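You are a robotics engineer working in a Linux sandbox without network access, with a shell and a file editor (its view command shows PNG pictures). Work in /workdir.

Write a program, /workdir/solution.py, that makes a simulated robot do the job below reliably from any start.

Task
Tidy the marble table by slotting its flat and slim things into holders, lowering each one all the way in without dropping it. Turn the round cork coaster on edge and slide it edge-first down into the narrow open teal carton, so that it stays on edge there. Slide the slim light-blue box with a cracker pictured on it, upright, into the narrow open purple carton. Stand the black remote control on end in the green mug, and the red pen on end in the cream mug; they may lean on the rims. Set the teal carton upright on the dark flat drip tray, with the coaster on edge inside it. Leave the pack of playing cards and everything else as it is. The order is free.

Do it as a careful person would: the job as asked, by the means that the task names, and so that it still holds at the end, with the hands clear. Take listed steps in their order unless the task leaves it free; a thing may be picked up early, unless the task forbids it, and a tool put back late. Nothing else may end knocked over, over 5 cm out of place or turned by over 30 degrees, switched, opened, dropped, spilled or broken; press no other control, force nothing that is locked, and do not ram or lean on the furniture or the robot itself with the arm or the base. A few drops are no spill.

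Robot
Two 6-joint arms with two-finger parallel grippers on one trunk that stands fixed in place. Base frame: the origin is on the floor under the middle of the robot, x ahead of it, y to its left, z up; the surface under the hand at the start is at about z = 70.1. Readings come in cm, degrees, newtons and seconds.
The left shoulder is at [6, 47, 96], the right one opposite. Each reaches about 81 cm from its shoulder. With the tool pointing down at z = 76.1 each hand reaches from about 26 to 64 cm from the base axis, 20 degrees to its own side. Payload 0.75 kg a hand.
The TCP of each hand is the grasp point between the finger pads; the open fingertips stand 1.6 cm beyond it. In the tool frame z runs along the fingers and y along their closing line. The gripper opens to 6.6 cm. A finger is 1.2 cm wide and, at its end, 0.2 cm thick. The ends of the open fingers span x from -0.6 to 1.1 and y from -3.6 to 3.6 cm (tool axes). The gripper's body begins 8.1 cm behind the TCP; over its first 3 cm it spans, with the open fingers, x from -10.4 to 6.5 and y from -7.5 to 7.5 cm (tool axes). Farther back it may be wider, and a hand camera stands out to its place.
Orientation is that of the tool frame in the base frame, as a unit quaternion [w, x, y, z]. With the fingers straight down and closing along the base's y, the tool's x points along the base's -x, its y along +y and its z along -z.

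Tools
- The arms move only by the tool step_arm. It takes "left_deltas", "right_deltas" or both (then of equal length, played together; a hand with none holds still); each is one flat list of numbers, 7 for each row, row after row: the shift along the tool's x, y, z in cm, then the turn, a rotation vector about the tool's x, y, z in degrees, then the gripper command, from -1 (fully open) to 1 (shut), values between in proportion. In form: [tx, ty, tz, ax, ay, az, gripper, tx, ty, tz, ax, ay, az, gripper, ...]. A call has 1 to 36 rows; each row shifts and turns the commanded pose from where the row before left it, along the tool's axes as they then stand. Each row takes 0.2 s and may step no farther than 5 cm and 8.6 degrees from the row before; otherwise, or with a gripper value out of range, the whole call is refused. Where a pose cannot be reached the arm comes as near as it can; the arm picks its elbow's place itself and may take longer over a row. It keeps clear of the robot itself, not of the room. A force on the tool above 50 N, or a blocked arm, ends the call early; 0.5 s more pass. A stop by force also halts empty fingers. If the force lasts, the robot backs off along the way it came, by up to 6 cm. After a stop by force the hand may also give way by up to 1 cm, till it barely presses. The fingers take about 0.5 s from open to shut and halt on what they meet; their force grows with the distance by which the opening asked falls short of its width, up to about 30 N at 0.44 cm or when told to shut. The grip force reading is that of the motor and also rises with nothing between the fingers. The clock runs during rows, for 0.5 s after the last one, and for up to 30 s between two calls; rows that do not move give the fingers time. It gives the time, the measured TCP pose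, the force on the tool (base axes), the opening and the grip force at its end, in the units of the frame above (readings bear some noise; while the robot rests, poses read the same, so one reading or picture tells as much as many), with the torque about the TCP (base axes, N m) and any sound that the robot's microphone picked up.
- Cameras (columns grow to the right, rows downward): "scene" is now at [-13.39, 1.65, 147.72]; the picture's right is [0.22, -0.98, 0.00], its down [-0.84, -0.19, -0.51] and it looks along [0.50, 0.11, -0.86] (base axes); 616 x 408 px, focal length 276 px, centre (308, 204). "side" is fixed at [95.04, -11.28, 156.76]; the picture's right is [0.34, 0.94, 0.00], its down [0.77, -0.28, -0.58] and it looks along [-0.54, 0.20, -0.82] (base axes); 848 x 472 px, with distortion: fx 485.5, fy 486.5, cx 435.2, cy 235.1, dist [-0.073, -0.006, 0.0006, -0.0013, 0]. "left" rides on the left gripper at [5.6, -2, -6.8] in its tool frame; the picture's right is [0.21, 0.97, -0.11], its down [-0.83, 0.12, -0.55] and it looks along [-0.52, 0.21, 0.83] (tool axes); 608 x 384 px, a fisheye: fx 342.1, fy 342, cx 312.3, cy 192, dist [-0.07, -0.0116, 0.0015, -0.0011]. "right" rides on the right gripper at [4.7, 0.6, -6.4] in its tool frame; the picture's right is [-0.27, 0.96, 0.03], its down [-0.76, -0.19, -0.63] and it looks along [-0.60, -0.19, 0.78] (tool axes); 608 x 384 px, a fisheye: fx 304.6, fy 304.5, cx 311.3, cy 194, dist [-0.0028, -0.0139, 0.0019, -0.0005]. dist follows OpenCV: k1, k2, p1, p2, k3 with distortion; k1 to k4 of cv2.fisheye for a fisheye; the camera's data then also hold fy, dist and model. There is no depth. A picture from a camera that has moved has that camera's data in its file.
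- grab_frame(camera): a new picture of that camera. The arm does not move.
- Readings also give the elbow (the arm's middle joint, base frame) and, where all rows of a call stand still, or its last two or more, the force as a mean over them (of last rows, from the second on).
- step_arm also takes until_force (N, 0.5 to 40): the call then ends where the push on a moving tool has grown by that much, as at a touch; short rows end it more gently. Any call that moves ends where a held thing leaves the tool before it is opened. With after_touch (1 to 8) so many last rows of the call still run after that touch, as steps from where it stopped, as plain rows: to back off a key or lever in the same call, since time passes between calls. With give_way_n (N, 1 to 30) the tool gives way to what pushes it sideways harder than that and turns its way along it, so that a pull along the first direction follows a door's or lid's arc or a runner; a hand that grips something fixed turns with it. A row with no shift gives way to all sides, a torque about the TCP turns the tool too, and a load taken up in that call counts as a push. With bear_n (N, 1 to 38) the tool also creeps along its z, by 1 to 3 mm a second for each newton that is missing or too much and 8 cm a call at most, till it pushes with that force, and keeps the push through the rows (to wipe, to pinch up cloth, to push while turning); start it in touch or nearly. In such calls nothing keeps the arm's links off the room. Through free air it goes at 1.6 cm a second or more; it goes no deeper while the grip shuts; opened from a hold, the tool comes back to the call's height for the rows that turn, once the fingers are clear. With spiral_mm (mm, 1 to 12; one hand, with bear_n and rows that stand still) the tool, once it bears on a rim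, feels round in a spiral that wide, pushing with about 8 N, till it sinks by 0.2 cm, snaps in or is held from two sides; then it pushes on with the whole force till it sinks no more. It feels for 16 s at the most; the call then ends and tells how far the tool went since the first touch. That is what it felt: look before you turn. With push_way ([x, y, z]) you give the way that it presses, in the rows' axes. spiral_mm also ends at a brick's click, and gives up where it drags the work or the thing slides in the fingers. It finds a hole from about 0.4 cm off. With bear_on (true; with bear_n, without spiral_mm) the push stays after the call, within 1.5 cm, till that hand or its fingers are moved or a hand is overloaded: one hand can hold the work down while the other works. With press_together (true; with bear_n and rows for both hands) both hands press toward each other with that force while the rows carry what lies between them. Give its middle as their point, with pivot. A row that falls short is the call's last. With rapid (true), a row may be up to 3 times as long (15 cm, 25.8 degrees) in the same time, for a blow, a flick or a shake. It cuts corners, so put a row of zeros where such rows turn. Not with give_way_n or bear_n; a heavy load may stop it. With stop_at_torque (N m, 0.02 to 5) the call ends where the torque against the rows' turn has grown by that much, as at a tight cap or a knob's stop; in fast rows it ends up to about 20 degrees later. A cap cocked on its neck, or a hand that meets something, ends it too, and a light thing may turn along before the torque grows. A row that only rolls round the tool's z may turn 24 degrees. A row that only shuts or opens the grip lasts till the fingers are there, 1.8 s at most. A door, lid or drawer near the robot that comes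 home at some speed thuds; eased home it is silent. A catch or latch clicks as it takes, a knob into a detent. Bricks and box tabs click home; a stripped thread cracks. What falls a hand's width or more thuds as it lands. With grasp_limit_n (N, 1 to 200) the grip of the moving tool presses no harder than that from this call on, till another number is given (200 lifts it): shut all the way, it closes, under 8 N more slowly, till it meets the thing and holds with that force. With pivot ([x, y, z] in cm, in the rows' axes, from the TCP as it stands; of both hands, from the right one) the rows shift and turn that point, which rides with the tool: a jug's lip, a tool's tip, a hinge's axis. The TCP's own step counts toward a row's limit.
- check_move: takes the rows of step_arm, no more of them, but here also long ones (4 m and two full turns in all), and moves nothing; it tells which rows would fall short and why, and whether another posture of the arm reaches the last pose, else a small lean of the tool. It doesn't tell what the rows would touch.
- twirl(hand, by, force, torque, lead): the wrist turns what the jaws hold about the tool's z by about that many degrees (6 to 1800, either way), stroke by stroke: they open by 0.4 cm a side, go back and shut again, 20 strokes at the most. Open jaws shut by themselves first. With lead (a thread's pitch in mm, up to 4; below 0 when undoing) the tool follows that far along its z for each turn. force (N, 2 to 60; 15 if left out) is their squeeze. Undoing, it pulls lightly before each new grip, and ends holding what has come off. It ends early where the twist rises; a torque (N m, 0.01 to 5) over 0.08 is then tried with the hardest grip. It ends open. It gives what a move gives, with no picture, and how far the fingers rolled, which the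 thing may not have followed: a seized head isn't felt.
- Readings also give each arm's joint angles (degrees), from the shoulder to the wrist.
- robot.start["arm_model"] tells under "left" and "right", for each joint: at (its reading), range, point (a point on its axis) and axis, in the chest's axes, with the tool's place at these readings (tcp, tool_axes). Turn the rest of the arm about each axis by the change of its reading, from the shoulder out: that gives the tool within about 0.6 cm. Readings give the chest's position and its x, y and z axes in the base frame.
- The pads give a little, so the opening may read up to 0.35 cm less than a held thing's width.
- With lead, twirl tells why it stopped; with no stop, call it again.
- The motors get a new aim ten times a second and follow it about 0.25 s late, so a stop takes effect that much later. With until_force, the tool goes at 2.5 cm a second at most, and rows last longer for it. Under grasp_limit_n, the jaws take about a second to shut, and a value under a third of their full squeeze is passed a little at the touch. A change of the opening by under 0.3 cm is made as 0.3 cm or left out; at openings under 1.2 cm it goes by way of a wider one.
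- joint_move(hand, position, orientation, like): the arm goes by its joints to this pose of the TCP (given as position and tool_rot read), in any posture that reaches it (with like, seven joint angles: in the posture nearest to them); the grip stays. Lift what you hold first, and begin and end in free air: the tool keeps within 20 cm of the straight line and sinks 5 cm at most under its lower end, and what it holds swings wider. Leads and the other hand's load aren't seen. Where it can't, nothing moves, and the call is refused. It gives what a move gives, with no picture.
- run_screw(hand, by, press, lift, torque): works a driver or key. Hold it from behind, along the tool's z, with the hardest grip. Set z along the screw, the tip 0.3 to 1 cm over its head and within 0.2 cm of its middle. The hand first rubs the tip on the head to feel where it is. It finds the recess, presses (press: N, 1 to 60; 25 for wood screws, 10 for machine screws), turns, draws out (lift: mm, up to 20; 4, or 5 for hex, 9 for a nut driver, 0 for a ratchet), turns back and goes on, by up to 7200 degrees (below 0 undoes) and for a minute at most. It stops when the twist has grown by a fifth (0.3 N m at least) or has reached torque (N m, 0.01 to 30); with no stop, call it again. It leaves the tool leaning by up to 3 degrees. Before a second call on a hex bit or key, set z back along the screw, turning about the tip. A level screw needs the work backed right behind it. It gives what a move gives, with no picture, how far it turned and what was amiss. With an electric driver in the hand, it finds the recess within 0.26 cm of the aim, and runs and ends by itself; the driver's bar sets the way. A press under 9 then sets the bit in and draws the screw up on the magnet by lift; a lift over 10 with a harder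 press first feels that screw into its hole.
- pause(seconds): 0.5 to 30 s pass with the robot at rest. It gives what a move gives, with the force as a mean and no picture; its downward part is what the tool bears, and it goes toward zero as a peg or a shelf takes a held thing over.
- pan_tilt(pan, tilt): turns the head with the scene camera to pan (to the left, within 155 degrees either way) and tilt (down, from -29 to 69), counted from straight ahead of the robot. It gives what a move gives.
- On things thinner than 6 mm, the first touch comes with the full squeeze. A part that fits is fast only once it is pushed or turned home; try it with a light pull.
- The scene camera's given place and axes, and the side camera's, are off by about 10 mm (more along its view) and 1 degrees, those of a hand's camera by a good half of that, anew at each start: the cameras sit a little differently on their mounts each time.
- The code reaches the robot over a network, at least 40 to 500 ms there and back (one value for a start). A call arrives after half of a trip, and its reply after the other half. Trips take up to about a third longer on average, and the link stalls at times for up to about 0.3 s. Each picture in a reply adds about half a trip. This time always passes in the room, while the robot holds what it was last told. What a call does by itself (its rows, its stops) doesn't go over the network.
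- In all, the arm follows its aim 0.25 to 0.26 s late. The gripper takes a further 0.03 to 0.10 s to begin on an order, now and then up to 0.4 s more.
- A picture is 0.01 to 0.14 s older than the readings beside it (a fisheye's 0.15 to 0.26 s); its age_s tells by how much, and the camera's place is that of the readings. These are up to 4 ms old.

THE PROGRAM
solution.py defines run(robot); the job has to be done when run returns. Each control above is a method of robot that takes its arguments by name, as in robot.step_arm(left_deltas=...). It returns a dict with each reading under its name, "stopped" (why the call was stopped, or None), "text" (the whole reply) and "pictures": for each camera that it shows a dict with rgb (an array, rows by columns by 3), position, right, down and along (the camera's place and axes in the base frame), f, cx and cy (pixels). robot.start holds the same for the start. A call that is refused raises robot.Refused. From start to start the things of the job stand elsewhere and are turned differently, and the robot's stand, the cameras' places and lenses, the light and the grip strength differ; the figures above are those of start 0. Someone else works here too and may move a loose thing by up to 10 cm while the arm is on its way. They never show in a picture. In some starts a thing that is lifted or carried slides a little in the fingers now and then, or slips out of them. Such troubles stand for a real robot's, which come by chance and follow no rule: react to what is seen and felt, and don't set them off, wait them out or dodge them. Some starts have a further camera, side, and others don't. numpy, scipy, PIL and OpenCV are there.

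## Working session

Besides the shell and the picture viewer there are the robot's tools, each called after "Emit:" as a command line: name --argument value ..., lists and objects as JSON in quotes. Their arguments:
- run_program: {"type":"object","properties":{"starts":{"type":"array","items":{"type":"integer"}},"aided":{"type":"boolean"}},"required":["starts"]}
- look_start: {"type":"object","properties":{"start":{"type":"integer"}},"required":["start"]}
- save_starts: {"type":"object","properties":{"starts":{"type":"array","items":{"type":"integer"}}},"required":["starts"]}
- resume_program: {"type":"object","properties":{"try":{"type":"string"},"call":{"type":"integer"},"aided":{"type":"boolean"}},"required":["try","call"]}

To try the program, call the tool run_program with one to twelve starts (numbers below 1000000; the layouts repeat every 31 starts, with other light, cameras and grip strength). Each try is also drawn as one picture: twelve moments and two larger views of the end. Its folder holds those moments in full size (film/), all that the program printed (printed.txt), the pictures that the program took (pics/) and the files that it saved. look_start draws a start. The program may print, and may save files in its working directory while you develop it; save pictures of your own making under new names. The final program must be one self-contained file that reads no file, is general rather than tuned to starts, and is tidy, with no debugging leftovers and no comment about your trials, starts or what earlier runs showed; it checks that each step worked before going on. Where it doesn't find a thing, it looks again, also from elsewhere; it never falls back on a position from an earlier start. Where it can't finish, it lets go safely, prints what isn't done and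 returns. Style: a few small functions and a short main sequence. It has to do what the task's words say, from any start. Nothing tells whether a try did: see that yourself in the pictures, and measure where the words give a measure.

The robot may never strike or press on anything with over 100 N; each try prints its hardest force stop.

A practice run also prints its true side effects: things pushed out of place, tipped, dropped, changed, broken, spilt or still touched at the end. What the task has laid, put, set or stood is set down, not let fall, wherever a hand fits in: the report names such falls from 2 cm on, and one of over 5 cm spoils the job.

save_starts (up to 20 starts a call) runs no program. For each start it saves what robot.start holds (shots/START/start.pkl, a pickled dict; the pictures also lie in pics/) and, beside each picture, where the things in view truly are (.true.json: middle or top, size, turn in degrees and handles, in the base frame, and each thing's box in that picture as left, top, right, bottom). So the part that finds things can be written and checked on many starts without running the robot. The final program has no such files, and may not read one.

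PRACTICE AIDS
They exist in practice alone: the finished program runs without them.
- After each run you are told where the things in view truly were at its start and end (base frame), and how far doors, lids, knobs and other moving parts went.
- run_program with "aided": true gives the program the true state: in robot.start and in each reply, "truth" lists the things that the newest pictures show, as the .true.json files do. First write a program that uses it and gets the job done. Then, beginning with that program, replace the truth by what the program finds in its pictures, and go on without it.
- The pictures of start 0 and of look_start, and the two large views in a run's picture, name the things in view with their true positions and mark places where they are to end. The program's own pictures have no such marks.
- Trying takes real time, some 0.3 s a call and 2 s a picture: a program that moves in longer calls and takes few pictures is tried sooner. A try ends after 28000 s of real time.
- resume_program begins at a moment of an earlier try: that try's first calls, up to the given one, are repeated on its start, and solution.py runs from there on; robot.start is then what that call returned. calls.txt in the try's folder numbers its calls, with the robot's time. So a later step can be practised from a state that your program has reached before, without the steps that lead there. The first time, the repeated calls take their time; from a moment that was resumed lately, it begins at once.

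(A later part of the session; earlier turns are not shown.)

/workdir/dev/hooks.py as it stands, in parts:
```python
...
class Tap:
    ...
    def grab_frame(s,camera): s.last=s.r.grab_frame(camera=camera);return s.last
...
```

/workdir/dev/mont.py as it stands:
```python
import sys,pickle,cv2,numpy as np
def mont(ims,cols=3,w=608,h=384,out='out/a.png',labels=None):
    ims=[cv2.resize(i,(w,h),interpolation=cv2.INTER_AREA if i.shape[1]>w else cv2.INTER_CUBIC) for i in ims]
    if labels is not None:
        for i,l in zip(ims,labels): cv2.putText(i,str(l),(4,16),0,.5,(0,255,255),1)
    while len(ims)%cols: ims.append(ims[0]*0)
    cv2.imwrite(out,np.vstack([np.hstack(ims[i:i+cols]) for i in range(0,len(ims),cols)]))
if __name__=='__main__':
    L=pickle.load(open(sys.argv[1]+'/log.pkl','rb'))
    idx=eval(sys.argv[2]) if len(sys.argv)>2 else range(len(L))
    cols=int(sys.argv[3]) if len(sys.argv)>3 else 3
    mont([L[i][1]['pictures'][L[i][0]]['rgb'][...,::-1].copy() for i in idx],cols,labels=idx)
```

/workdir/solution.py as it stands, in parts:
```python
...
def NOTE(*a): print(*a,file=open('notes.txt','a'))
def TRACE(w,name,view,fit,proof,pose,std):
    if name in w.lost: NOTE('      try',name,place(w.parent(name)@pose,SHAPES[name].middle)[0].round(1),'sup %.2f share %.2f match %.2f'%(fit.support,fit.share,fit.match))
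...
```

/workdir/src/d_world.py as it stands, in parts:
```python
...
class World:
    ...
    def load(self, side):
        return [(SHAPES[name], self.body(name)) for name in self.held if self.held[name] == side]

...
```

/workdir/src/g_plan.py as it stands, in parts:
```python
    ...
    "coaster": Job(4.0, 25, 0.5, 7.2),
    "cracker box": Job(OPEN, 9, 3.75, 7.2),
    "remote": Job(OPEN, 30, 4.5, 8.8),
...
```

```bash
cd /workdir && cat dev/hooks.py dev/lib.py dev/n.sh dev/ov.py dev/rv.py dev/truth.py dev/build.sh dev/ed.py
```

```text
import pickle,time,traceback
exec(open('/workdir/dev/truth.py').read())
LOG=[];SAVE_LOG=True
class Tap:
    def __init__(s,r): s.r=r;s.last=None
    def __getattr__(s,k): return getattr(s.r,k)
    def grab_frame(s,camera): s.last=s.r.grab_frame(camera=camera);return s.last
def state(w):
    d={k:v for k,v in w.__dict__.items() if k not in('robot','views','belief','clutter')};d['mean']=w.belief.mean;d['cov']=w.belief.cov;d['bits']=np.packbits(w.clutter)
    return pickle.dumps(d)
def NOTE(*a): print(*a,file=open('notes.txt','a'))
def TRACE(w,name,view,fit,proof,pose,std):
    if name in w.lost: NOTE('      try',name,place(w.parent(name)@pose,SHAPES[name].middle)[0].round(1),'sup %.2f share %.2f match %.2f'%(fit.support,fit.share,fit.match))
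_init=World.__init__
def init(w,robot): _init(w,Tap(robot));globals()['W']=w
World.__init__=init
_look=World.look
TN={'remote':'remote control','teal carton':'peppermint tea box','purple carton':'berry tea box'}
G=None
def look(w,camera):
    global G
    st=state(w);K=dict(w.known);B={k:w.middle(k) for k in K}
    seen=_look(w,camera);r=w.robot.last;i=len(LOG);LOG.append(0)
    p=dict(r['pictures'][camera]);cv2.imwrite(f'o{i:03d}.jpg',overlay(w,camera,p,seen))
    if SAVE_LOG: p['rgb']=cv2.imencode('.png',p['rgb'])[1];pickle.dump((camera,p,st,r.get('truth')),open(f'l{i:03d}.pkl','wb'))
    if i==13 and 'truth' in r: G=align(w,true_poses(w.robot.start['truth']))
    tr=[f'NEW {k} {(w.middle(k)-B.get(k,0)).round(1)}' for k in w.known if K.get(k) is not w.known[k] and k not in w.inside]
    for n,side in w.held.items():
        for t in r.get('truth',[]):
            if t['name']==TN.get(n,n):
                c=place(inv(G@w.tool(side)),np.array([t['centre']]))[0];e=place(inv(w.tool(side))@w.body(n),SHAPES[n].middle*[0,0,1])[0]
                tr.append(f"T:{c.round(1)} err {(c-e).round(1)} tilt {t['tilt']} z{t['foot_top_z'][0]}")
    NOTE(f'  pic {i}',camera[0],round(w.reply['time_s']),' '.join(n[:4]+('*' if n in w.held else '') for n in SHAPES if n in seen),'LOST' if w.lost else '',w.lost or '',*tr)
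    return seen
World.look=look
_follow=Arm.follow
def follow(a,path,**o):
    _follow(a,path,**o);m=a.joints()-a.wanted
    NOTE('         move',a.side[0],len(path),'to',a.wanted.round(0),'miss',(tool_pose(a.side,a.joints())-tool_pose(a.side,a.wanted))[:3,3].round(2),'w',a.width())
Arm.follow=follow
def wrapf(n):
    f=globals()[n]
    def g(*a,**k):
        NOTE('>',n,*[x for x in a if isinstance(x,str)])
        try: return f(*a,**k)
        except Setback as e: NOTE('! SETBACK',n,e);raise
    globals()[n]=g
for n in ('pick','push','slot_in','set_down','let_go','survey'): wrapf(n)
import sys,pickle,glob,json,time; sys.path.insert(0,'/workdir/dev')
from mont import mont
for f in sorted(glob.glob('/workdir/src/*.py')): exec(compile(open(f).read(),f,'exec'))
exec(open('/workdir/dev/truth.py').read())
def layout(s):
    from summ import truth
    th=[]
    for k in [s]*(s<40)+[s%31,s%31+31]:
        if k<40: th=list(truth(k).values())+th
    return th
class Fake:
    def __init__(s,start): s.start=start; s.cur=start
    def grab_frame(s,camera): return s.cur
def load_world(path):
    d=pickle.load(open(path,'rb'));w=World(Fake(pickle.load(open('/workdir/shots/0/start.pkl','rb'))))
    w.belief.mean=d.pop('mean');w.belief.cov=d.pop('cov');w.__dict__.update(d);return w
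def heightmap(w,things=()):
    h=np.minimum(((Room(w).doubtful<0)*CELLS[...,2]).max(-1),11);im=cv2.applyColorMap((h*22).astype(np.uint8),cv2.COLORMAP_VIRIDIS);im=cv2.resize(im[::-1,::-1],None,fx=4,fy=4,interpolation=0)
    px=lambda p:(int((95-p[1])*4+2),int((89-p[0])*4+2))
    for n in w.known:
        for p in place(w.body(n),SHAPES[n].edges[0][::3]): cv2.circle(im,px(p),0,(255,255,255))
    for t in things:
        if t['name']=='embossed glass': cv2.circle(im,px(t['centre']),16,(0,0,255))
        if t['name']=='mug' and 'centre' in t: d=turn(Z,t['yaw'])[:3,0];cv2.line(im,px(t['centre']+2*d),px(t['centre']+5.9*d),(0,0,255))
    return im

def replay(d,n=None):
    st,L=pickle.load(open(d+'/log.pkl','rb'));f=Fake(st);w=World(f)
    for c,r,l in L[:n]: f.cur=r;w.reply=l;w.look(c)
    return w
def true_world(s):
    st=pickle.load(open(f'shots/{s}/start.pkl','rb'));th=layout(s);TP=true_poses(th);w=World(Fake(st))
    tops=[t['top'] for t in th if t['name']=='mug' and 'top' in t];c=[t for t in th if t['name']=='pack of cards'][0]
    z=TP['purple carton'][0][2,3]
    if 'green mug' not in TP:
        ms=tops+[np.array(t['centre'])-1.8*turn(Z,t['yaw'])[:3,0] for t in th if t['name']=='mug' and 'centre' in t]
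        ms=sorted([m for m in ms if norm(np.subtract(m,c['centre'])[:2])>4],key=lambda m:m[0]+m[1]);TP['green mug']=(shift(*ms[0][:2],z),1);TP['cream mug']=(shift(*ms[-1][:2],z),1)
    w.belief.mean[w.belief.slots['table']]=z-TABLE_HEIGHT
    for n,(P,k) in TP.items():
        P=P.copy();P[2,3]=z+(7.5 if n=='coaster' else 0);w.put(n,P,UNPLACED);w.belief.mean[w.belief.slots[n,'size']]=k-1
    w.clutter[:]=False
    for t in th:
        if 'centre' not in t or 'yaw' not in t: continue
        L=place(inv(shift(*t['centre'][:2],0)@turn(Z,t['yaw'])),CELLS.reshape(-1,3)).reshape(CELLS.shape);x,y,h=np.moveaxis(L,-1,0)
        if t['name']=='embossed glass': w.clutter|=(np.hypot(x,y)<5)&(h<11.5)
        if t['name']=='mug':
            w.clutter|=(x>2.5)&(x<6.5)&(abs(y)<1.5)&(h<9)
            if norm(np.subtract(t['centre'],c['centre'])[:2])<5: w.clutter|=(np.hypot(x+1.8,y)<4.7)&(h<11.5)
        if t['name'] in('pack of cards','crisp box'): w.clutter|=(abs(x)<t['size'][0]/2+.7)&(abs(y)<t['size'][1]/2+.7)&(h<(11.5 if 'pack' in t['name'] else 7))
    return w
def NOTE(*a): pass
def at(run,i):
    "world just before picture i, and that picture's camera"
    d0=glob.glob(f'/workdir/runs/{run}')[0]
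    cam,p,st,tr=pickle.load(open(f'{d0}/l{i:03d}.pkl','rb'));p['rgb']=cv2.imdecode(p['rgb'],1)
    f=Fake(pickle.load(open('/workdir/shots/0/start.pkl','rb')));w=World(f);d=pickle.loads(st)
    w.belief.mean=d.pop('mean');w.belief.cov=d.pop('cov');w.clutter=np.unpackbits(d.pop('bits'))[:w.clutter.size].reshape(w.clutter.shape)>0;w.__dict__.update(d)
    f.cur={'pictures':{cam:p},'truth':tr};return w,cam
#!/bin/bash
# notes without moves
grep -v "^         move" /workdir/runs/$1/notes.txt | sed 's/  */ /g; s/\[ /[/g; s/ \]/]/g; s/-0\. /0 /g; s/\b0\. /0 /g' | cut -c1-190
import sys,glob,cv2
sys.path.insert(0,'/workdir/dev')
from mont import mont
# usage: ov.py cols run:idx,idx run:idx
cols=int(sys.argv[1]);ims=[];lab=[]
for a in sys.argv[2:]:
    r,idx=a.split(':')
    for i in eval('['+idx+']'):
        im=cv2.imread(f'/workdir/runs/{r}/o{i:03d}.jpg')
        if im is not None: ims.append(im);lab.append(r.split('start')[1]+':'+str(i))
w=min(900,1560//cols);mont(ims,cols,w,int(w*.63),labels=lab)
# re-run looks offline and show overlays: rv.py cols run:idx,...
exec(open('/workdir/dev/lib.py').read())
def TRACE(w,name,view,fit,proof,pose,std):
    ok=fit.holds(*proof)
    if ok or name in w.held: print('   ','ok' if ok else 'no',name,(place(w.parent(name)@pose,SHAPES[name].middle)[0]-(w.middle(name) if name in w.known else 0)).round(1),'was %.2f sup %.2f share %.2f match %.2f sur %.1f'%(std,fit.support,fit.share,fit.match,fit.surprise))
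cols=int(sys.argv[1]);ims=[];lab=[]
for a in sys.argv[2:]:
    r,idx=a.split(':')
    for i in eval('['+idx+']'):
        w,c=at(r,i);print(r,i,c);seen=w.look(c);ims.append(overlay(w,c,w.robot.cur['pictures'][c],seen));lab.append(r.split('start')[1]+':'+str(i))
w=min(900,1560//cols);mont(ims,cols,w,int(w*.63),labels=lab)
np.set_printoptions(precision=2,suppress=True,linewidth=200)
def true_poses(things):
    "name -> (pose with origin at foot, scale)"
    out={};mugs=[]
    for t in things:
        n=t['name']
        if n=='mug':
            if 'top' in t: continue
            p=np.r_[np.array(t['centre'][:2])-1.8*turn(Z,t['yaw'])[:2,0],t['foot_top_z'][0],t['yaw']]
            mugs=[m for m in mugs if norm((p-m)[:2])>5]+[p]
        M={'remote control':('remote',90,1),'pen':('pen',0,None),'coaster':('coaster',0,0),'cracker box':('cracker box',90,2),'peppermint tea box':('teal carton',0,0),'berry tea box':('purple carton',0,0),'drip tray':('tray',0,0),'pack of cards':('cards',90,1)}
        if n in M:
            k,a,i=M[n];nom={'remote':17.5,'coaster':9.6,'cracker box':12.5,'teal carton':13.45,'purple carton':13.45,'tray':24.9,'cards':9.3}
            out[k]=(shift(*t['centre'][:2],t['centre'][2]-t['size'][2]/2)@turn(Z,t['yaw']+a),1 if i is None else t['size'][i]/nom[k])
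    if 'cards' in out and len(mugs)==3:
        c=out['cards'][0][:3,3];mugs.sort(key=lambda m:norm(m[:2]-c[:2]));o=sorted(mugs[1:],key=lambda m:m[0]+m[1])
        for k,m in (('green mug',o[0]),('cream mug',o[1])): out[k]=(shift(*m[:3])@turn(Z,m[3]),1)
    out.pop('cards',None)
    return out
def sc(s): return np.diag([s,s,s,1.])
def overlay(w,camera,pic,seen=(),z=1.5):
    v=View(camera,pic);im=cv2.resize(pic['rgb'][...,::-1],None,fx=z,fy=z)
    for n in w.known:
        P=w.in_view(n,v);pts,ways,own,other,_,_=SHAPES[n].edges;sight=pts-inv(P)[:3,3]
        use=((own*sight).sum(1)<0)&(((other*sight).sum(1)>0)|((own*other).sum(1)<.5))
        q=place(P,pts[use]);q=q[q[:,2]>0]
        for u in v.project(q): cv2.circle(im,tuple(np.clip((u+.5)*z,-9,9999).astype(int).tolist()),1,(0,255,255) if n in seen else (255,0,255) if n in w.lost else (0,0,255),-1)
    return im
def align(w,TP):
    "rigid motion that takes the estimated layout onto the true one (about z)"
    N=[n for n in w.known if n in TP and n not in('tray','cards','pen') and n not in w.held]
    A=np.array([w.pose(n)[:3,3] for n in N]);B=np.array([TP[n][0][:3,3] for n in N]);k=norm(A-B,axis=1)<7;A,B=A[k],B[k]
    a,b=A-A.mean(0),B-B.mean(0);ang=np.degrees(np.arctan2((a[:,0]*b[:,1]-a[:,1]*b[:,0]).sum(),(a[:,:2]*b[:,:2]).sum()))
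    return shift(*B.mean(0))@turn(Z,ang)@shift(*-A.mean(0))
def errors(w,TP):
    G=align(w,TP);o=[]
    for n in SHAPES:
        if n not in w.known: o.append(f'{n[:5]} MISSING');continue
        if n not in TP: continue
        P=G@w.pose(n);d=P[:3,3]-TP[n][0][:3,3];a=(step_between(TP[n][0],P)[5]+90)%180-90
        o.append(f'{n[:5]} {norm(d):.1f}'+(f'/{a:.0f}' if len(SHAPES[n].headings)>1 and 'blue' not in n else '')+('!!' if norm(d)>2 else ''))
    return ' '.join(o)
def TRACE(*a): pass
#!/bin/bash
cd /workdir; cat src/*.py "$@" > solution.py; python3 -c "import ast;ast.parse(open('solution.py').read())"; wc -l solution.py
def sub(f,a,b):
    f=[g for g in __import__('glob').glob('/workdir/src/*.py') if g.split('/')[-1].startswith(f)][0] if len(f)==1 else f
    s=open(f).read();assert s.count(a)==1,(f,a,s.count(a));open(f,'w').write(s.replace(a,b))
def between(f,a,b,new):
    f=[g for g in __import__('glob').glob('/workdir/src/*.py') if g.split('/')[-1].startswith(f)][0] if len(f)==1 else f
    s=open(f).read();assert s.count(a)==1,(f,a,s.count(a));i=s.index(a);j=s.index(b,i+1) if b else len(s);open(f,'w').write(s[:i]+new+s[j:])
```

```bash
cd /workdir && cat > dev/build.sh <<'E'
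#!/bin/bash
cd /workdir
if [ $# -eq 0 ]; then cat src/*.py | grep -vE '^\s+(TRACE|NOTE)\(' > solution.py; else cat src/*.py "$@" > solution.py; fi
python3 -c "import ast;ast.parse(open('solution.py').read())"; wc -l solution.py
E
dev/n.sh 014_start9 | sed -n '/cracker box/,/PLAN remote/p' | head -60; ls runs/014_start9; cat runs/014_start9/printed.txt
```

```text
 pic 0 s 3 coas gree crac teal crea remo pen tray NEW coaster [40.5 24. 78.] NEW green mug [37.7 -30. 75.1] NEW cracker box [37.6 39.6 76.4] NEW teal carton [45.9 9.5 74.] NEW cream mug [33.
 pic 1 l 3 coas crac teal tray LOST {'cream mug'}
 try cream mug [57.2 -15.9 74.4] sup 0.62 share 1.00 match 0.94
 try cream mug [61.4 -17.7 74.4] sup 0.28 share 1.00 match 0.73
 pic 2 r 3 coas gree purp teal crea remo tray NEW cream mug [22.1 -83.3 -0.] NEW purple carton [41.2 23.7 73.2]
> survey
 pic 3 l 18 coas crac purp teal crea pen tray 
 pic 4 l 22 coas gree purp teal crea remo pen tray 
 pic 5 l 27 gree teal crea remo pen 
 pic 6 l 33 coas crac purp pen tray 
 pic 7 l 39 gree teal crea remo pen tray 
 pic 8 r 56 gree crea tray 
 pic 9 r 59 coas gree crac purp teal crea remo pen tray 
 pic 10 r 64 gree teal crea tray 
 pic 11 r 69 coas gree crac purp teal crea remo pen tray 
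 pic 12 r 74 coas crac purp teal crea remo pen tray 
 pic 13 s 82 coas gree crac purp teal crea remo pen tray 
PLAN teal carton left 0.9 False False
> pick teal carton
 pic 14 l 93 coas crac purp teal remo tray 
 pic 15 l 97 coas purp remo tray 
 pic 16 s 97 coas gree crac purp teal crea remo pen tray 
confirm teal carton [0 0 0 0 0 -0.1] [-1.1 0.1 3.8 -0.3 0 -0.2]
 pic 17 l 102 coas purp teal remo 
confirm teal carton [0 0 0 0 0 -0.1] [0.2 -0.1 -0.2 0.2 0.3 -0.4]
 pic 18 l 106 teal remo 
confirm teal carton [0 0 0 0.1 0 -0.2] [0.2 0 -0.1 0.4 0.4 0.2]
 pic 19 l 116 remo tray T:[-0.1 -2.6 3.] err [0.1 0.2 -0.] tilt 1 z82.1
> slot_in teal carton
 pic 20 l 121 crea remo tray T:[0 -2.6 3.] err [0.2 0.2 -0.] tilt 11 z84.6
 pic 21 l 126 teal* remo T:[-0.1 -2.6 3.] err [0.1 0.1 0.1] tilt 1 z77.8
 pic 22 s 126 coas gree crac purp teal* crea remo pen tray T:[-0.1 -2.6 3.] err [0.1 0.1 0.] tilt 1 z77.8
confirm tray [0 -0.2 0 -0.7 -0.5 -0.5] [-1.1 0.1 3.7 -1. -0.8 -0.5]
 pic 23 l 131 teal* T:[-0.1 -2.7 3.] err [0.1 0 0.1] tilt 1 z73.9
 pic 24 s 131 coas gree crac purp teal* crea remo pen tray T:[-0.1 -2.7 2.9] err [0.1 0 0.] tilt 1 z73.9
confirm tray [-0.1 0 0.1 -0.1 0.1 0.] [-0.1 0 0.1 0 0.1 0.]
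 pic 25 l 138 teal* pen T:[0 -2.7 3.] err [0.1 0 0.1] tilt 1 z70.9
 pic 26 s 138 coas gree crac purp teal* crea remo pen tray T:[-0.1 -2.7 3.] err [-0.1 0 0.1] tilt 1 z70.9
confirm tray [-0.2 0 0 0.1 1. -0.2] [-0.5 0 1.1 0.4 0.9 0.1]
> let_go teal carton
 pic 27 l 148 gree crac teal crea tray 
PLAN coaster left 0.6 False False
> pick coaster
 pic 28 l 160 coas crac purp teal tray 
 pic 29 l 165 coas crac purp 
confirm coaster [0 0 0 0 -0.1 -0.] [0.3 3.8 1. -0.5 0.4 -0.7]
 pic 30 l 167 coas crac purp 
confirm coaster [0 0 0 0 0 0.] [0.1 0.1 0 -0.3 0.1 -0.1]
 pic 31 l 171 coas crac purp 
confirm coaster [0 0 0 0 0 0.] [-0.1 -0.1 0 0.3 -0.1 -0.1]
 pic 32 l 178 coas* purp T:[-2.2 0.2 4.] err [0 0.2 0.] tilt 17 z87.2
> slot_in coaster
 pic 33 l 190 coas* gree teal tray T:[-2.3 0.2 3.9] err [0 0.2 -0.1] tilt 87 z88.0
 pic 34 l 193 coas* tray T:[-2.1 0.2 3.9] err [0.1 0.2 -0.] tilt 89 z81.7
 pic 35 s 193 coas* gree crac purp teal crea remo pen tray T:[-2.2 0.2 3.9] err [0 0.2 0.] tilt 89 z81.7
confirm teal carton [0 0.1 0.1 0.3 -0.4 -0.] [-1.7 0.2 3.6 -0.1 -0.5 0.3]
 pic 36 l 199 coas* remo tray T:[-2.2 0.2 3.9] err [0 0.2 0.] tilt 90 z77.4
 pic 37 s 199 coas* gree crac purp teal crea remo pen tray T:[-2.2 0.2 3.9] err [0 0.2 -0.1] tilt 90 z77.4
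confirm teal carton [0 0.1 0 0.2 -0.4 0.] [0.3 -0.3 -0.2 1.4 0.1 -0.]
 pic 38 l 208 coas* teal remo tray T:[-2.2 0 3.9] err [0 0.1 -0.] tilt 89 z70.3
calls.txt
film
film.png
l000.pkl
l001.pkl
l002.pkl
l003.pkl
l004.pkl
l005.pkl
l006.pkl
l007.pkl
l008.pkl
l009.pkl
l010.pkl
l011.pkl
l012.pkl
l013.pkl
l014.pkl
l015.pkl
l016.pkl
l017.pkl
l018.pkl
l019.pkl
l020.pkl
l021.pkl
l022.pkl
l023.pkl
l024.pkl
l025.pkl
l026.pkl
l027.pkl
l028.pkl
l029.pkl
l030.pkl
l031.pkl
l032.pkl
l033.pkl
l034.pkl
l035.pkl
l036.pkl
l037.pkl
l038.pkl
l039.pkl
l040.pkl
l041.pkl
l042.pkl
l043.pkl
l044.pkl
l045.pkl
l046.pkl
l047.pkl
l048.pkl
l049.pkl
l050.pkl
l051.pkl
l052.pkl
l053.pkl
l054.pkl
l055.pkl
l056.pkl
l057.pkl
l058.pkl
l059.pkl
l060.pkl
l061.pkl
l062.pkl
l063.pkl
l064.pkl
l065.pkl
l066.pkl
l067.pkl
l068.pkl
l069.pkl
l070.pkl
l071.pkl
l072.pkl
l073.pkl
l074.pkl
l075.pkl
l076.pkl
l077.pkl
l078.pkl
l079.pkl
l080.pkl
l081.pkl
l082.pkl
l083.pkl
l084.pkl
l085.pkl
l086.pkl
notes.txt
o000.jpg
o001.jpg
o002.jpg
o003.jpg
o004.jpg
o005.jpg
o006.jpg
o007.jpg
o008.jpg
o009.jpg
o010.jpg
o011.jpg
o012.jpg
o013.jpg
o014.jpg
o015.jpg
o016.jpg
o017.jpg
o018.jpg
o019.jpg
o020.jpg
o021.jpg
o022.jpg
o023.jpg
o024.jpg
o025.jpg
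o026.jpg
o027.jpg
o028.jpg
o029.jpg
o030.jpg
o031.jpg
o032.jpg
o033.jpg
o034.jpg
o035.jpg
o036.jpg
o037.jpg
o038.jpg
o039.jpg
o040.jpg
o041.jpg
o042.jpg
o043.jpg
o044.jpg
o045.jpg
o046.jpg
o047.jpg
o048.jpg
o049.jpg
o050.jpg
o051.jpg
o052.jpg
o053.jpg
o054.jpg
o055.jpg
o056.jpg
o057.jpg
o058.jpg
o059.jpg
o060.jpg
o061.jpg
o062.jpg
o063.jpg
o064.jpg
o065.jpg
o066.jpg
o067.jpg
o068.jpg
o069.jpg
o070.jpg
o071.jpg
o072.jpg
o073.jpg
o074.jpg
o075.jpg
o076.jpg
o077.jpg
o078.jpg
o079.jpg
o080.jpg
o081.jpg
o082.jpg
o083.jpg
o084.jpg
o085.jpg
o086.jpg
pics
printed.txt
solution.py
Trying again: the fingers did not get to the remote
Trying again: the remote has been moved
```

```bash
cd /workdir && sed -n '/PLAN cracker/,/PLAN remote/p' runs/014_start9/notes.txt | sed 's/  */ /g' | cut -c1-170 | head -50; grep -n "grasp_limit" runs/014_start9/calls.txt | cut -c1-60,200-400 | head; head -c 600 runs/014_start9/calls.txt
```

```text
PLAN cracker box left 0.0 False False
> pick cracker box
 move l 28 to [ -11. -0. 114. 2. 63. -146.] miss [-0.07 -0.11 -0.05] w 6.55
 pic 40 l 225 crac purp pen 
 move l 2 to [ -13. 1. 114. 2. 66. -148.] miss [ 0.05 -0.06 0.25] w 6.55
 move l 4 to [ -13. 5. 118. 2. 58. -148.] miss [-0.03 -0.02 0.21] w 6.55
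 pic 41 l 228 crac purp pen 
confirm cracker box [-0. -0. -0. -0. -0. -0.1] [ 0. -0.1 4.2 0.1 0.2 -0.1]
 move l 4 to [ -13. 10. 121. 2. 50. -148.] miss [-0.1 0.04 -0.05] w 6.55
 pic 42 l 230 crac purp pen 
confirm cracker box [ 0. 0. -0. 0. -0. -0.1] [ 0.1 -0. -0. -0. -0.2 0.1]
 move l 1 to [ -13. 10. 121. 2. 50. -148.] miss [-0.1 0.06 -0.12] w 6.55
 move l 1 to [ -13. 10. 121. 2. 50. -148.] miss [-0.17 0.1 -0.17] w 6.55
 move l 1 to [ -13. 10. 121. 2. 50. -148.] miss [-0.07 0.02 0.06] w 6.55
 move l 8 to [ -13. 17. 123. 2. 42. -148.] miss [ 0.25 -0.1 0.09] w 6.55
 pic 43 l 236 crac purp pen 
confirm cracker box [ 0. 0. -0. -0. 0. 0.] [-0.2 0. 0. -0. -0.1 -0.2]
 move l 1 to [ -13. 17. 123. 2. 42. -148.] miss [ 0.18 -0. -0.09] w 3.53
 move l 17 to [ -14. 1. 114. 2. 66. -148.] miss [-0. -0.01 -0.16] w 3.25
 pic 44 l 245 crac* pen T:[0. 0.2 4.6] err [0. 0.3 0. ] tilt 1 z82.4
> slot_in cracker box
 move l 21 to [-51. 17. 82. 6. 57. -53.] miss [ 0.09 0.1 -0.31] w 3.25
 pic 45 l 251 crac* purp crea T:[0.4 0.1 4.6] err [ 0.4 0.2 -0. ] tilt 26 z89.0
 move l 8 to [-32. 18. 91. 0. 73. -32.] miss [ 0.04 0.43 -0.04] w 3.22
 pic 46 l 254 crac* T:[0.4 0. 4.7] err [0.3 0.2 0. ] tilt 2 z81.9
 pic 47 s 254 coas gree crac* purp teal crea remo pen tray T:[ 0.3 -0. 4.7] err [0.3 0.1 0. ] tilt 2 z81.8
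confirm purple carton [ 0. 0. 0. 0.5 -0.4 0.3] [-0.1 -0.6 3.3 1.2 -0.9 0.4]
 move l 3 to [-32. 20. 95. -0. 66. -31.] miss [ 0.01 -0.16 -0.09] w 3.22
 move l 1 to [-32. 20. 95. -0. 66. -32.] miss [-0.08 -0.04 -0.02] w 3.22
 pic 48 l 259 crac* T:[ 0.2 -0. 4.6] err [ 0.2 0.1 -0. ] tilt 1 z78.6
 pic 49 s 259 coas gree crac* purp teal crea remo pen tray T:[ 0.3 -0.1 4.5] err [ 0.2 0. -0.1] tilt 1 z78.6
confirm purple carton [ 0. 0. 0. 0.4 -0.6 0.3] [-0. 0.1 0. 0.4 -0.6 0.4]
 move l 1 to [-32. 20. 96. -0. 65. -31.] miss [-0.03 0.01 0.03] w 3.22
 move l 13 to [-32. 27. 100. -1. 53. -30.] miss [ 0.12 -0.05 -0.13] w 3.22
 pic 50 l 264 crac* T:[0.3 0. 4.6] err [0.2 0.1 0. ] tilt 2 z71.0
 pic 51 s 264 coas gree crac* purp teal crea remo pen tray T:[0.3 0.1 4.6] err [0.2 0.2 0. ] tilt 2 z71.0
confirm purple carton [-0. 0. 0. 0.1 -0.3 0.1] [ 0.2 0.3 1.1 -0.4 0.1 0.3]
 move l 4 to [-32. 29. 101. -1. 52. -30.] miss [ 0.08 -0.01 -0.11] w 3.22
> let_go cracker box purple carton
 move l 13 to [-32. 19. 95. -0. 67. -31.] miss [0.17 0.03 0.08] w 5.63
 move l 3 to [-37. 18. 92. -7. 76. -32.] miss [-0.09 -0.14 0.03] w 5.63
 pic 52 l 274 coas crac purp teal tray 
PLAN remote right 1.5 False False
1 0.8 s joint_move
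2 1.6 s joint_move
3 2.6 s pan_tilt
4 2.7 s grab_frame
5 4.1 s grab_frame
6 4.9 s grab_frame
7 13.6 s step_arm
8 15.4 s step_arm
9 18.2 s step_arm
10 18.3 s grab_frame
11 21.8 s step_arm
12 21.8 s grab_frame
13 27.2 s step_arm
14 27.3 s grab_frame
15 33.4 s step_arm
16 33.4 s grab_frame
17 38.8 s step_arm
18 38.8 s grab_frame
19 47.6 s step_arm
20 49.1 s step_arm
21 56.1 s step_arm
22 56.2 s grab_frame
23 59.1 s step_arm
24 59.1 s grab_frame
25 64.0 s step_arm
26 64.0 s grab_frame
27 69.1 s step_arm
28 69.1 s grab_frame
29 73.7 s step_arm
30 73.7 s grab_frame
31 82.3 s step_
```

```bash
cd /workdir && export OMP_NUM_THREADS=1 && cat > dev/g1.py <<'E'
import glob,pickle,sys
for d in sorted(glob.glob('runs/'+sys.argv[1])):
    out={}
    for f in sorted(glob.glob(d+'/l*.pkl')):
        if 'log' in f: continue
        cam,p,st,tr=pickle.load(open(f,'rb'));s=pickle.loads(st)
        for n,side in s['held'].items():
            if n in sys.argv[2:]:
                r=s['reply'];sz=[t['size'] for t in tr or [] if t['name']==n]
                out.setdefault((n,side),[]).append((r[side+'_width'],r[side+'_grip_force']))
                if sz: out['size']=sz[0]
    print(d,{k:(v[:3]+v[-1:] if k!='size' else v) for k,v in out.items()})
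E
python3 dev/g1.py '01[234]*' 'cracker box'
```

```text
runs/012_start1 {('cracker box', 'left'): [(3.89, 7.6), (3.89, 7.4), (3.89, 6.9), (3.89, 7.0)], 'size': [4.0, 7.0, 13.0]}
runs/013_start0 {('cracker box', 'left'): [(3.64, 6.8), (3.64, 5.9), (3.64, 6.2), (3.64, 6.3)], 'size': [3.7, 6.5, 12.1]}
runs/013_start11 {('cracker box', 'left'): [(3.63, 6.9), (3.63, 6.5), (3.63, 6.6), (3.63, 7.2)], 'size': [3.7, 6.5, 12.1]}
runs/013_start2 {('cracker box', 'left'): [(3.67, 7.7), (3.67, 7.5), (3.67, 7.2), (3.67, 7.7)], 'size': [3.8, 6.7, 12.5]}
runs/013_start3 {('cracker box', 'left'): [(3.65, 8.0), (3.65, 7.5), (3.65, 7.9), (3.65, 7.9)], 'size': [3.8, 6.6, 12.3]}
runs/013_start4 {('cracker box', 'left'): [(3.81, 5.7), (3.81, 6.6), (3.81, 5.5), (3.81, 6.3)], 'size': [3.9, 6.8, 12.7]}
runs/013_start8 {('cracker box', 'left'): [(3.48, 7.5), (3.48, 7.3), (3.48, 6.9), (3.46, 7.8)], 'size': [3.8, 6.7, 12.4]}
runs/014_start10 {('cracker box', 'left'): [(3.72, 8.3), (3.72, 7.5), (3.72, 8.0), (3.72, 7.9)], 'size': [3.9, 6.7, 12.5]}
runs/014_start12 {('cracker box', 'left'): [(3.69, 6.5), (3.69, 5.7), (3.69, 6.1), (3.69, 6.2)], 'size': [3.9, 6.8, 12.6]}
runs/014_start13 {('cracker box', 'right'): [(3.61, 8.3), (3.61, 8.4), (3.61, 7.7), (3.61, 8.2)], 'size': [3.7, 6.5, 12.1]}
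runs/014_start5 {('cracker box', 'left'): [(3.83, 7.3), (3.83, 6.8), (3.83, 7.0), (3.83, 7.5)], 'size': [3.9, 6.8, 12.7]}
runs/014_start6 {('cracker box', 'left'): [(3.57, 6.2), (3.57, 6.3), (3.57, 6.5), (3.57, 6.3)], 'size': [3.7, 6.5, 12.1]}
runs/014_start7 {('cracker box', 'left'): [(3.85, 6.2), (3.85, 6.4), (3.85, 6.4), (3.85, 7.2)], 'size': [3.9, 6.9, 12.8]}
runs/014_start8 {('cracker box', 'left'): [(3.48, 7.9), (3.48, 7.3), (3.48, 7.0), (3.48, 7.3)], 'size': [3.8, 6.7, 12.4]}
runs/014_start9 {('cracker box', 'left'): [(3.25, 7.5), (3.25, 7.2), (3.22, 7.1), (3.22, 7.0)], 'size': [3.8, 6.6, 12.3]}
```

```bash
cd /workdir && awk '$2>232 && $2<247' runs/014_start9/calls.txt; cat > solution.py <<'E'
def run(robot):
    def show(t,r): print(t,r['time_s'],r['left_width'],r['left_grip_force'],r['stopped'])
    def tr():
        r=robot.grab_frame(camera='left')
        print([(t['centre'],t['tilt']) for t in r['truth'] if t['name']=='cracker box'])
    z=[0,0,0,0,0,0,1]
    for L in (3,4,5,6,7):
        show(L,robot.step_arm(left_deltas=z*2,grasp_limit_n=L))
        show(L,robot.step_arm(left_deltas=z*8))
        if L==3:
            show('lift',robot.step_arm(left_deltas=[0,0,-1,0,0,0,1]*13));tr()
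            show('tilt',robot.step_arm(left_deltas=[0,0,0,0,5,0,1]*6));tr()
            show('tilt',robot.step_arm(left_deltas=[0,0,0,0,-5,0,1]*6));tr()
    for L in (7.9,9,10,11):
        show(L,robot.step_arm(left_deltas=z*8,grasp_limit_n=L))
E
```

```text
121 232.7 s step_arm
122 233.7 s step_arm
123 236.0 s step_arm
124 236.1 s grab_frame
125 239.4 s step_arm
126 240.4 s step_arm
127 244.8 s step_arm
128 244.8 s grab_frame
```

Emit:
resume_program --try "014_start9" --call 124 --aided true

```text
start 9: the program ran to its end; ended at 270 s after 20 calls; force stops 0; side effects: crackers box broken; crackers box is still touched; picture: runs/015_start9/film.png
truly, at the start (base frame, cm): remote control middle [31.7, -11.7, 70.4], turned -170.0 degrees; mug top [38.4, -29.5, 70.2], turned 91.0 degrees; pen middle [28.3, 15.6, 70.0], turned -78.0 degrees; mug top [56.9, -15.1, 70.2], turned 118.0 degrees; coaster middle [41.6, 23.8, 77.2], turned -90.0 degrees; tea carton top [47.0, 9.4, 69.8], turned -85.0 degrees; cracker box middle [38.8, 39.4, 75.7], turned -135.0 degrees; tea carton top [41.6, 23.8, 69.8], turned 0.0 degrees; peppermint tea box middle [47.0, 9.4, 73.2], turned -85.0 degrees; drip tray middle [60.7, 10.3, 70.3], turned -87.0 degrees; pack of cards middle [40.3, -9.2, 79.9], turned -90.0 degrees; berry tea box middle [41.6, 23.8, 73.2], turned 0.0 degrees; mug middle [43.6, -9.2, 74.3], turned 0.0 degrees; embossed glass middle [52.4, 43.0, 74.9], turned -16.0 degrees; embossed glass middle [62.6, 30.1, 74.9], turned -2.0 degrees; mug middle [56.1, -13.5, 74.3], turned 118.0 degrees
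truly, at the end (base frame, cm): remote control middle [31.7, -11.7, 70.4], turned -170.0 degrees; mug top [38.4, -29.5, 70.2], turned 91.0 degrees; pen middle [28.3, 15.6, 70.0], turned -78.0 degrees; mug top [56.9, -15.1, 70.2], turned 118.0 degrees; coaster middle [58.5, 13.5, 74.8], turned -87.0 degrees; tea carton top [58.9, 13.1, 70.1], turned -87.0 degrees; cracker box middle [38.6, 39.0, 88.3], turned -136.0 degrees; tea carton top [41.6, 23.6, 69.8], turned 0.0 degrees; peppermint tea box middle [58.9, 13.1, 73.5], turned -87.0 degrees; drip tray middle [60.7, 10.3, 70.3], turned -87.0 degrees; embossed glass middle [52.4, 43.0, 74.9], turned -16.0 degrees; berry tea box middle [41.6, 23.6, 73.2], turned 0.0 degrees; embossed glass middle [48.7, 58.7, 74.9], turned -130.0 degrees; embossed glass middle [62.6, 30.1, 74.9], turned -2.0 degrees; embossed glass middle [63.1, 56.9, 74.9], turned -104.0 degrees; embossed glass middle [76.2, 51.8, 74.9], turned 67.0 degrees
3 239.1 3.64 2.9 None
3 241.2 3.64 3.2 None
lift 244.4 3.61 3.1 None
[([38.4, 39.1, 87.4], 2)]
tilt 246.2 3.64 3.4 None
[([40.5, 37.8, 88.8], 29)]
tilt 248.0 3.64 3.6 None
[([38.7, 39.0, 88.4], 1)]
4 249.1 3.64 3.7 None
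4 251.2 3.64 3.3 None
5 252.2 3.64 3.4 None
5 254.3 3.64 3.2 None
6 255.3 3.56 5.4 None
6 257.4 3.56 5.3 None
7 258.4 3.56 5.1 None
7 260.5 3.56 4.8 None
7.9 262.7 3.39 6.0 None
9 264.8 3.28 7.3 None
10 267.5 3.02 8.3 None
11 269.6 2.8 9.4 None
```

```bash
cd /workdir && sed -i 's/"cracker box": Job(OPEN, 9,/"cracker box": Job(OPEN, 4,/' src/g_plan.py; sed -n '/PLAN pen/,$p' runs/014_start6/notes.txt | sed 's/  */ /g' | cut -c1-170 | head -64
```

```text
PLAN pen left 1.3 False False
 move r 32 to [-50. -14. 100. 0. 90. 0.] miss [ 0.33 0.09 -0.21] w 6.61
> pick pen
 move l 41 to [ -44. 8. 122. -11. 54. -156.] miss [ 0.13 -0.27 0.09] w 3.57
 pic 55 l 407 pen 
 move l 1 to [ -44. 8. 122. -11. 54. -155.] miss [-0.19 -0.17 -0.07] w 3.57
 move l 4 to [ -44. 14. 124. -12. 46. -153.] miss [-0.11 -0.12 0.28] w 3.57
 pic 56 l 411 pen 
confirm pen [ 0. -0. 0. 0. 0. -0.1] [-0.1 -0.9 4.2 -0.1 -0.3 -0.3]
 move l 4 to [ -44. 21. 125. -14. 39. -150.] miss [-0.19 0.08 -0.22] w 3.57
 move l 1 to [ -44. 21. 125. -14. 39. -150.] miss [ 0.06 0.07 -0.06] w 3.57
 pic 57 l 415 pen 
confirm pen [-0. -0. 0. 0. 0.1 -0.2] [-0.1 0.1 0. -0. -0.1 -0.3]
 move l 1 to [ -44. 21. 125. -14. 39. -150.] miss [ 0.13 -0.05 0.11] w 3.57
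 move l 1 to [ -44. 21. 125. -14. 39. -150.] miss [0.02 0.05 0.06] w 3.57
 move l 8 to [ -44. 29. 125. -18. 32. -146.] miss [-0.02 0.09 0.43] w 3.53
 pic 58 l 421 pen 
confirm pen [-0. -0. -0. 0. 0. -0.1] [ 0.1 -0.1 0.4 -0.1 0.1 -0.1]
 move l 1 to [ -44. 29. 125. -18. 31. -146.] miss [0.8 0.57 0.45] w 1.5
 move l 17 to [ -44. 8. 122. -11. 54. -156.] miss [-0.02 -0.03 -0.05] w 0.8
 pic 59 l 429 T:[-4. -0.1 1.3] err [ 0.3 -0.1 -0.3] tilt 1 z84.0
> slot_in pen
 move l 38 to [ -56. 27. 97. -126. 18. -4.] miss [-0.13 0.01 -0.28] w 0.8
 pic 60 l 440 gree crea remo T:[-4.5 0.4 1.6] err [-0.2 0.4 -0. ] tilt 73 z85.8
 move l 15 to [-54. 43. 72. -94. 56. -65.] miss [-0.16 0.05 -0.29] w 0.8
 pic 61 l 446 T:[-4.6 -0.2 1.4] err [-0.2 -0.2 -0.3] tilt 79 z85.6
 pic 62 s 446 coas gree crac purp teal remo pen* T:[-4.7 -0.1 1.5] err [-0.5 -0. 0.1] tilt 79 z85.6
unconfirmed cream mug
confirm cream mug [-0.2 0. 0.2 -0. 1.4 -0.2] [-3.4 -0.1 0.7 0. 1.8 -0.7]
 move l 4 to [-54. 48. 73. -99. 57. -58.] miss [-0.12 0.07 -0.35] w 0.8
 move l 1 to [-54. 48. 73. -99. 57. -58.] miss [ 0.02 0.04 -0.43] w 0.8
 move l 1 to [-54. 48. 73. -99. 57. -58.] miss [ 0.27 -0.19 0.29] w 0.8
 move l 1 to [-54. 48. 73. -99. 57. -58.] miss [0.12 0.07 0.38] w 0.8
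 pic 63 l 453 T:[-4.7 -0.1 1.4] err [-0.5 -0.1 -0. ] tilt 81 z82.4
 pic 64 s 453 coas gree crac purp teal pen* tray T:[-4.8 -0.1 1.4] err [-0.6 -0.1 -0. ] tilt 81 z82.4
unconfirmed cream mug
confirm cream mug [-0. 0. 0.1 -0. -0.5 0. ] [-0.4 0.2 0.2 -0.4 -0.7 -0.6]
 move l 1 to [-54. 47. 73. -99. 57. -58.] miss [-0.14 0.07 -0.3 ] w 0.8
 move l 1 to [-54. 47. 73. -98. 57. -58.] miss [-0.09 -0.07 -0.09] w 0.8
 move l 1 to [-54. 47. 73. -98. 57. -58.] miss [-0.12 -0.09 -0.07] w 0.8
 move l 1 to [-54. 47. 73. -98. 57. -58.] miss [ 0.11 -0.02 -0. ] w 0.8
 move l 16 to [ -54. 59. 71. -104. 59. -48.] miss [ 0.59 -0.86 5.92] w 0.8
 pic 65 l 465 T:[-4.7 -0.1 1.3] err [-0.6 -0.1 -0.1] tilt 87 z78.9
 pic 66 s 465 coas gree purp teal remo pen* tray T:[-4.8 -0.1 1.3] err [-0.7 -0.1 -0.1] tilt 87 z78.9
unconfirmed cream mug
confirm cream mug [-0. -0. 0. -0. -0.1 -0. ] [-7.2 0.9 -0.1 -0.4 -5. -1.6]
! SETBACK slot_in the pen caught on the cream mug
 move l 17 to [-54. 44. 72. -96. 56. -63.] miss [0.09 0.1 0. ] w 0.8
> slot_in pen
 move l 7 to [-45. 42. 68. -90. 47. -22.] miss [-0.07 0.08 -0.07] w 0.8
 pic 67 l 475 gree crea remo T:[-4.8 0.6 1.7] err [-0.6 0.7 0.3] tilt 88 z92.0
 move l 7 to [-54. 44. 73. -96. 56. -63.] miss [ 0.27 0.04 -0.16] w 0.8
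 pic 68 l 479 T:[-4.7 -0.1 1.6] err [-0.5 -0.1 0.2] tilt 83 z85.2
 pic 69 s 479 coas gree crac purp teal remo T:[-4.7 -0.1 1.6] err [-0.5 -0.1 0.2] tilt 83 z85.2
unconfirmed cream mug
confirm cream mug [-0. 0. -0. -0. -0. -0.] [-3.1 0.1 0.6 0.1 0. 0.5]
 move l 3 to [-54. 47. 73. -99. 57. -58.] miss [-0.1 0.19 0.1 ] w 0.8
 move l 1 to [-54. 47. 73. -99. 57. -58.] miss [-0.16 -0.03 -0.31] w 0.8
 move l 1 to [-54. 47. 74. -99. 57. -58.] miss [-0.01 -0.11 0.28] w 0.8
 move l 1 to [-54. 47. 73. -99. 57. -58.] miss [-0.05 -0.07 0.19] w 0.8
 pic 70 l 486 T:[-4.8 -0.2 1.5] err [-0.6 -0.2 0.1] tilt 84 z82.2
 pic 71 s 486 coas gree crac purp teal remo pen* tray T:[-4.9 -0.2 1.5] err [-0.8 -0.1 -0. ] tilt 84 z82.2
unconfirmed cream mug
confirm cream mug [-0. -0. 0. 0. -1.7 -0.1] [-0.4 -0.1 -0.1 0.1 -2.2 -0.3]
```

```bash
cd /workdir && python3 dev/ov.py 3 014_start6:59,60,61,63,64,65,66,67,70
```

```text
(no output)
```

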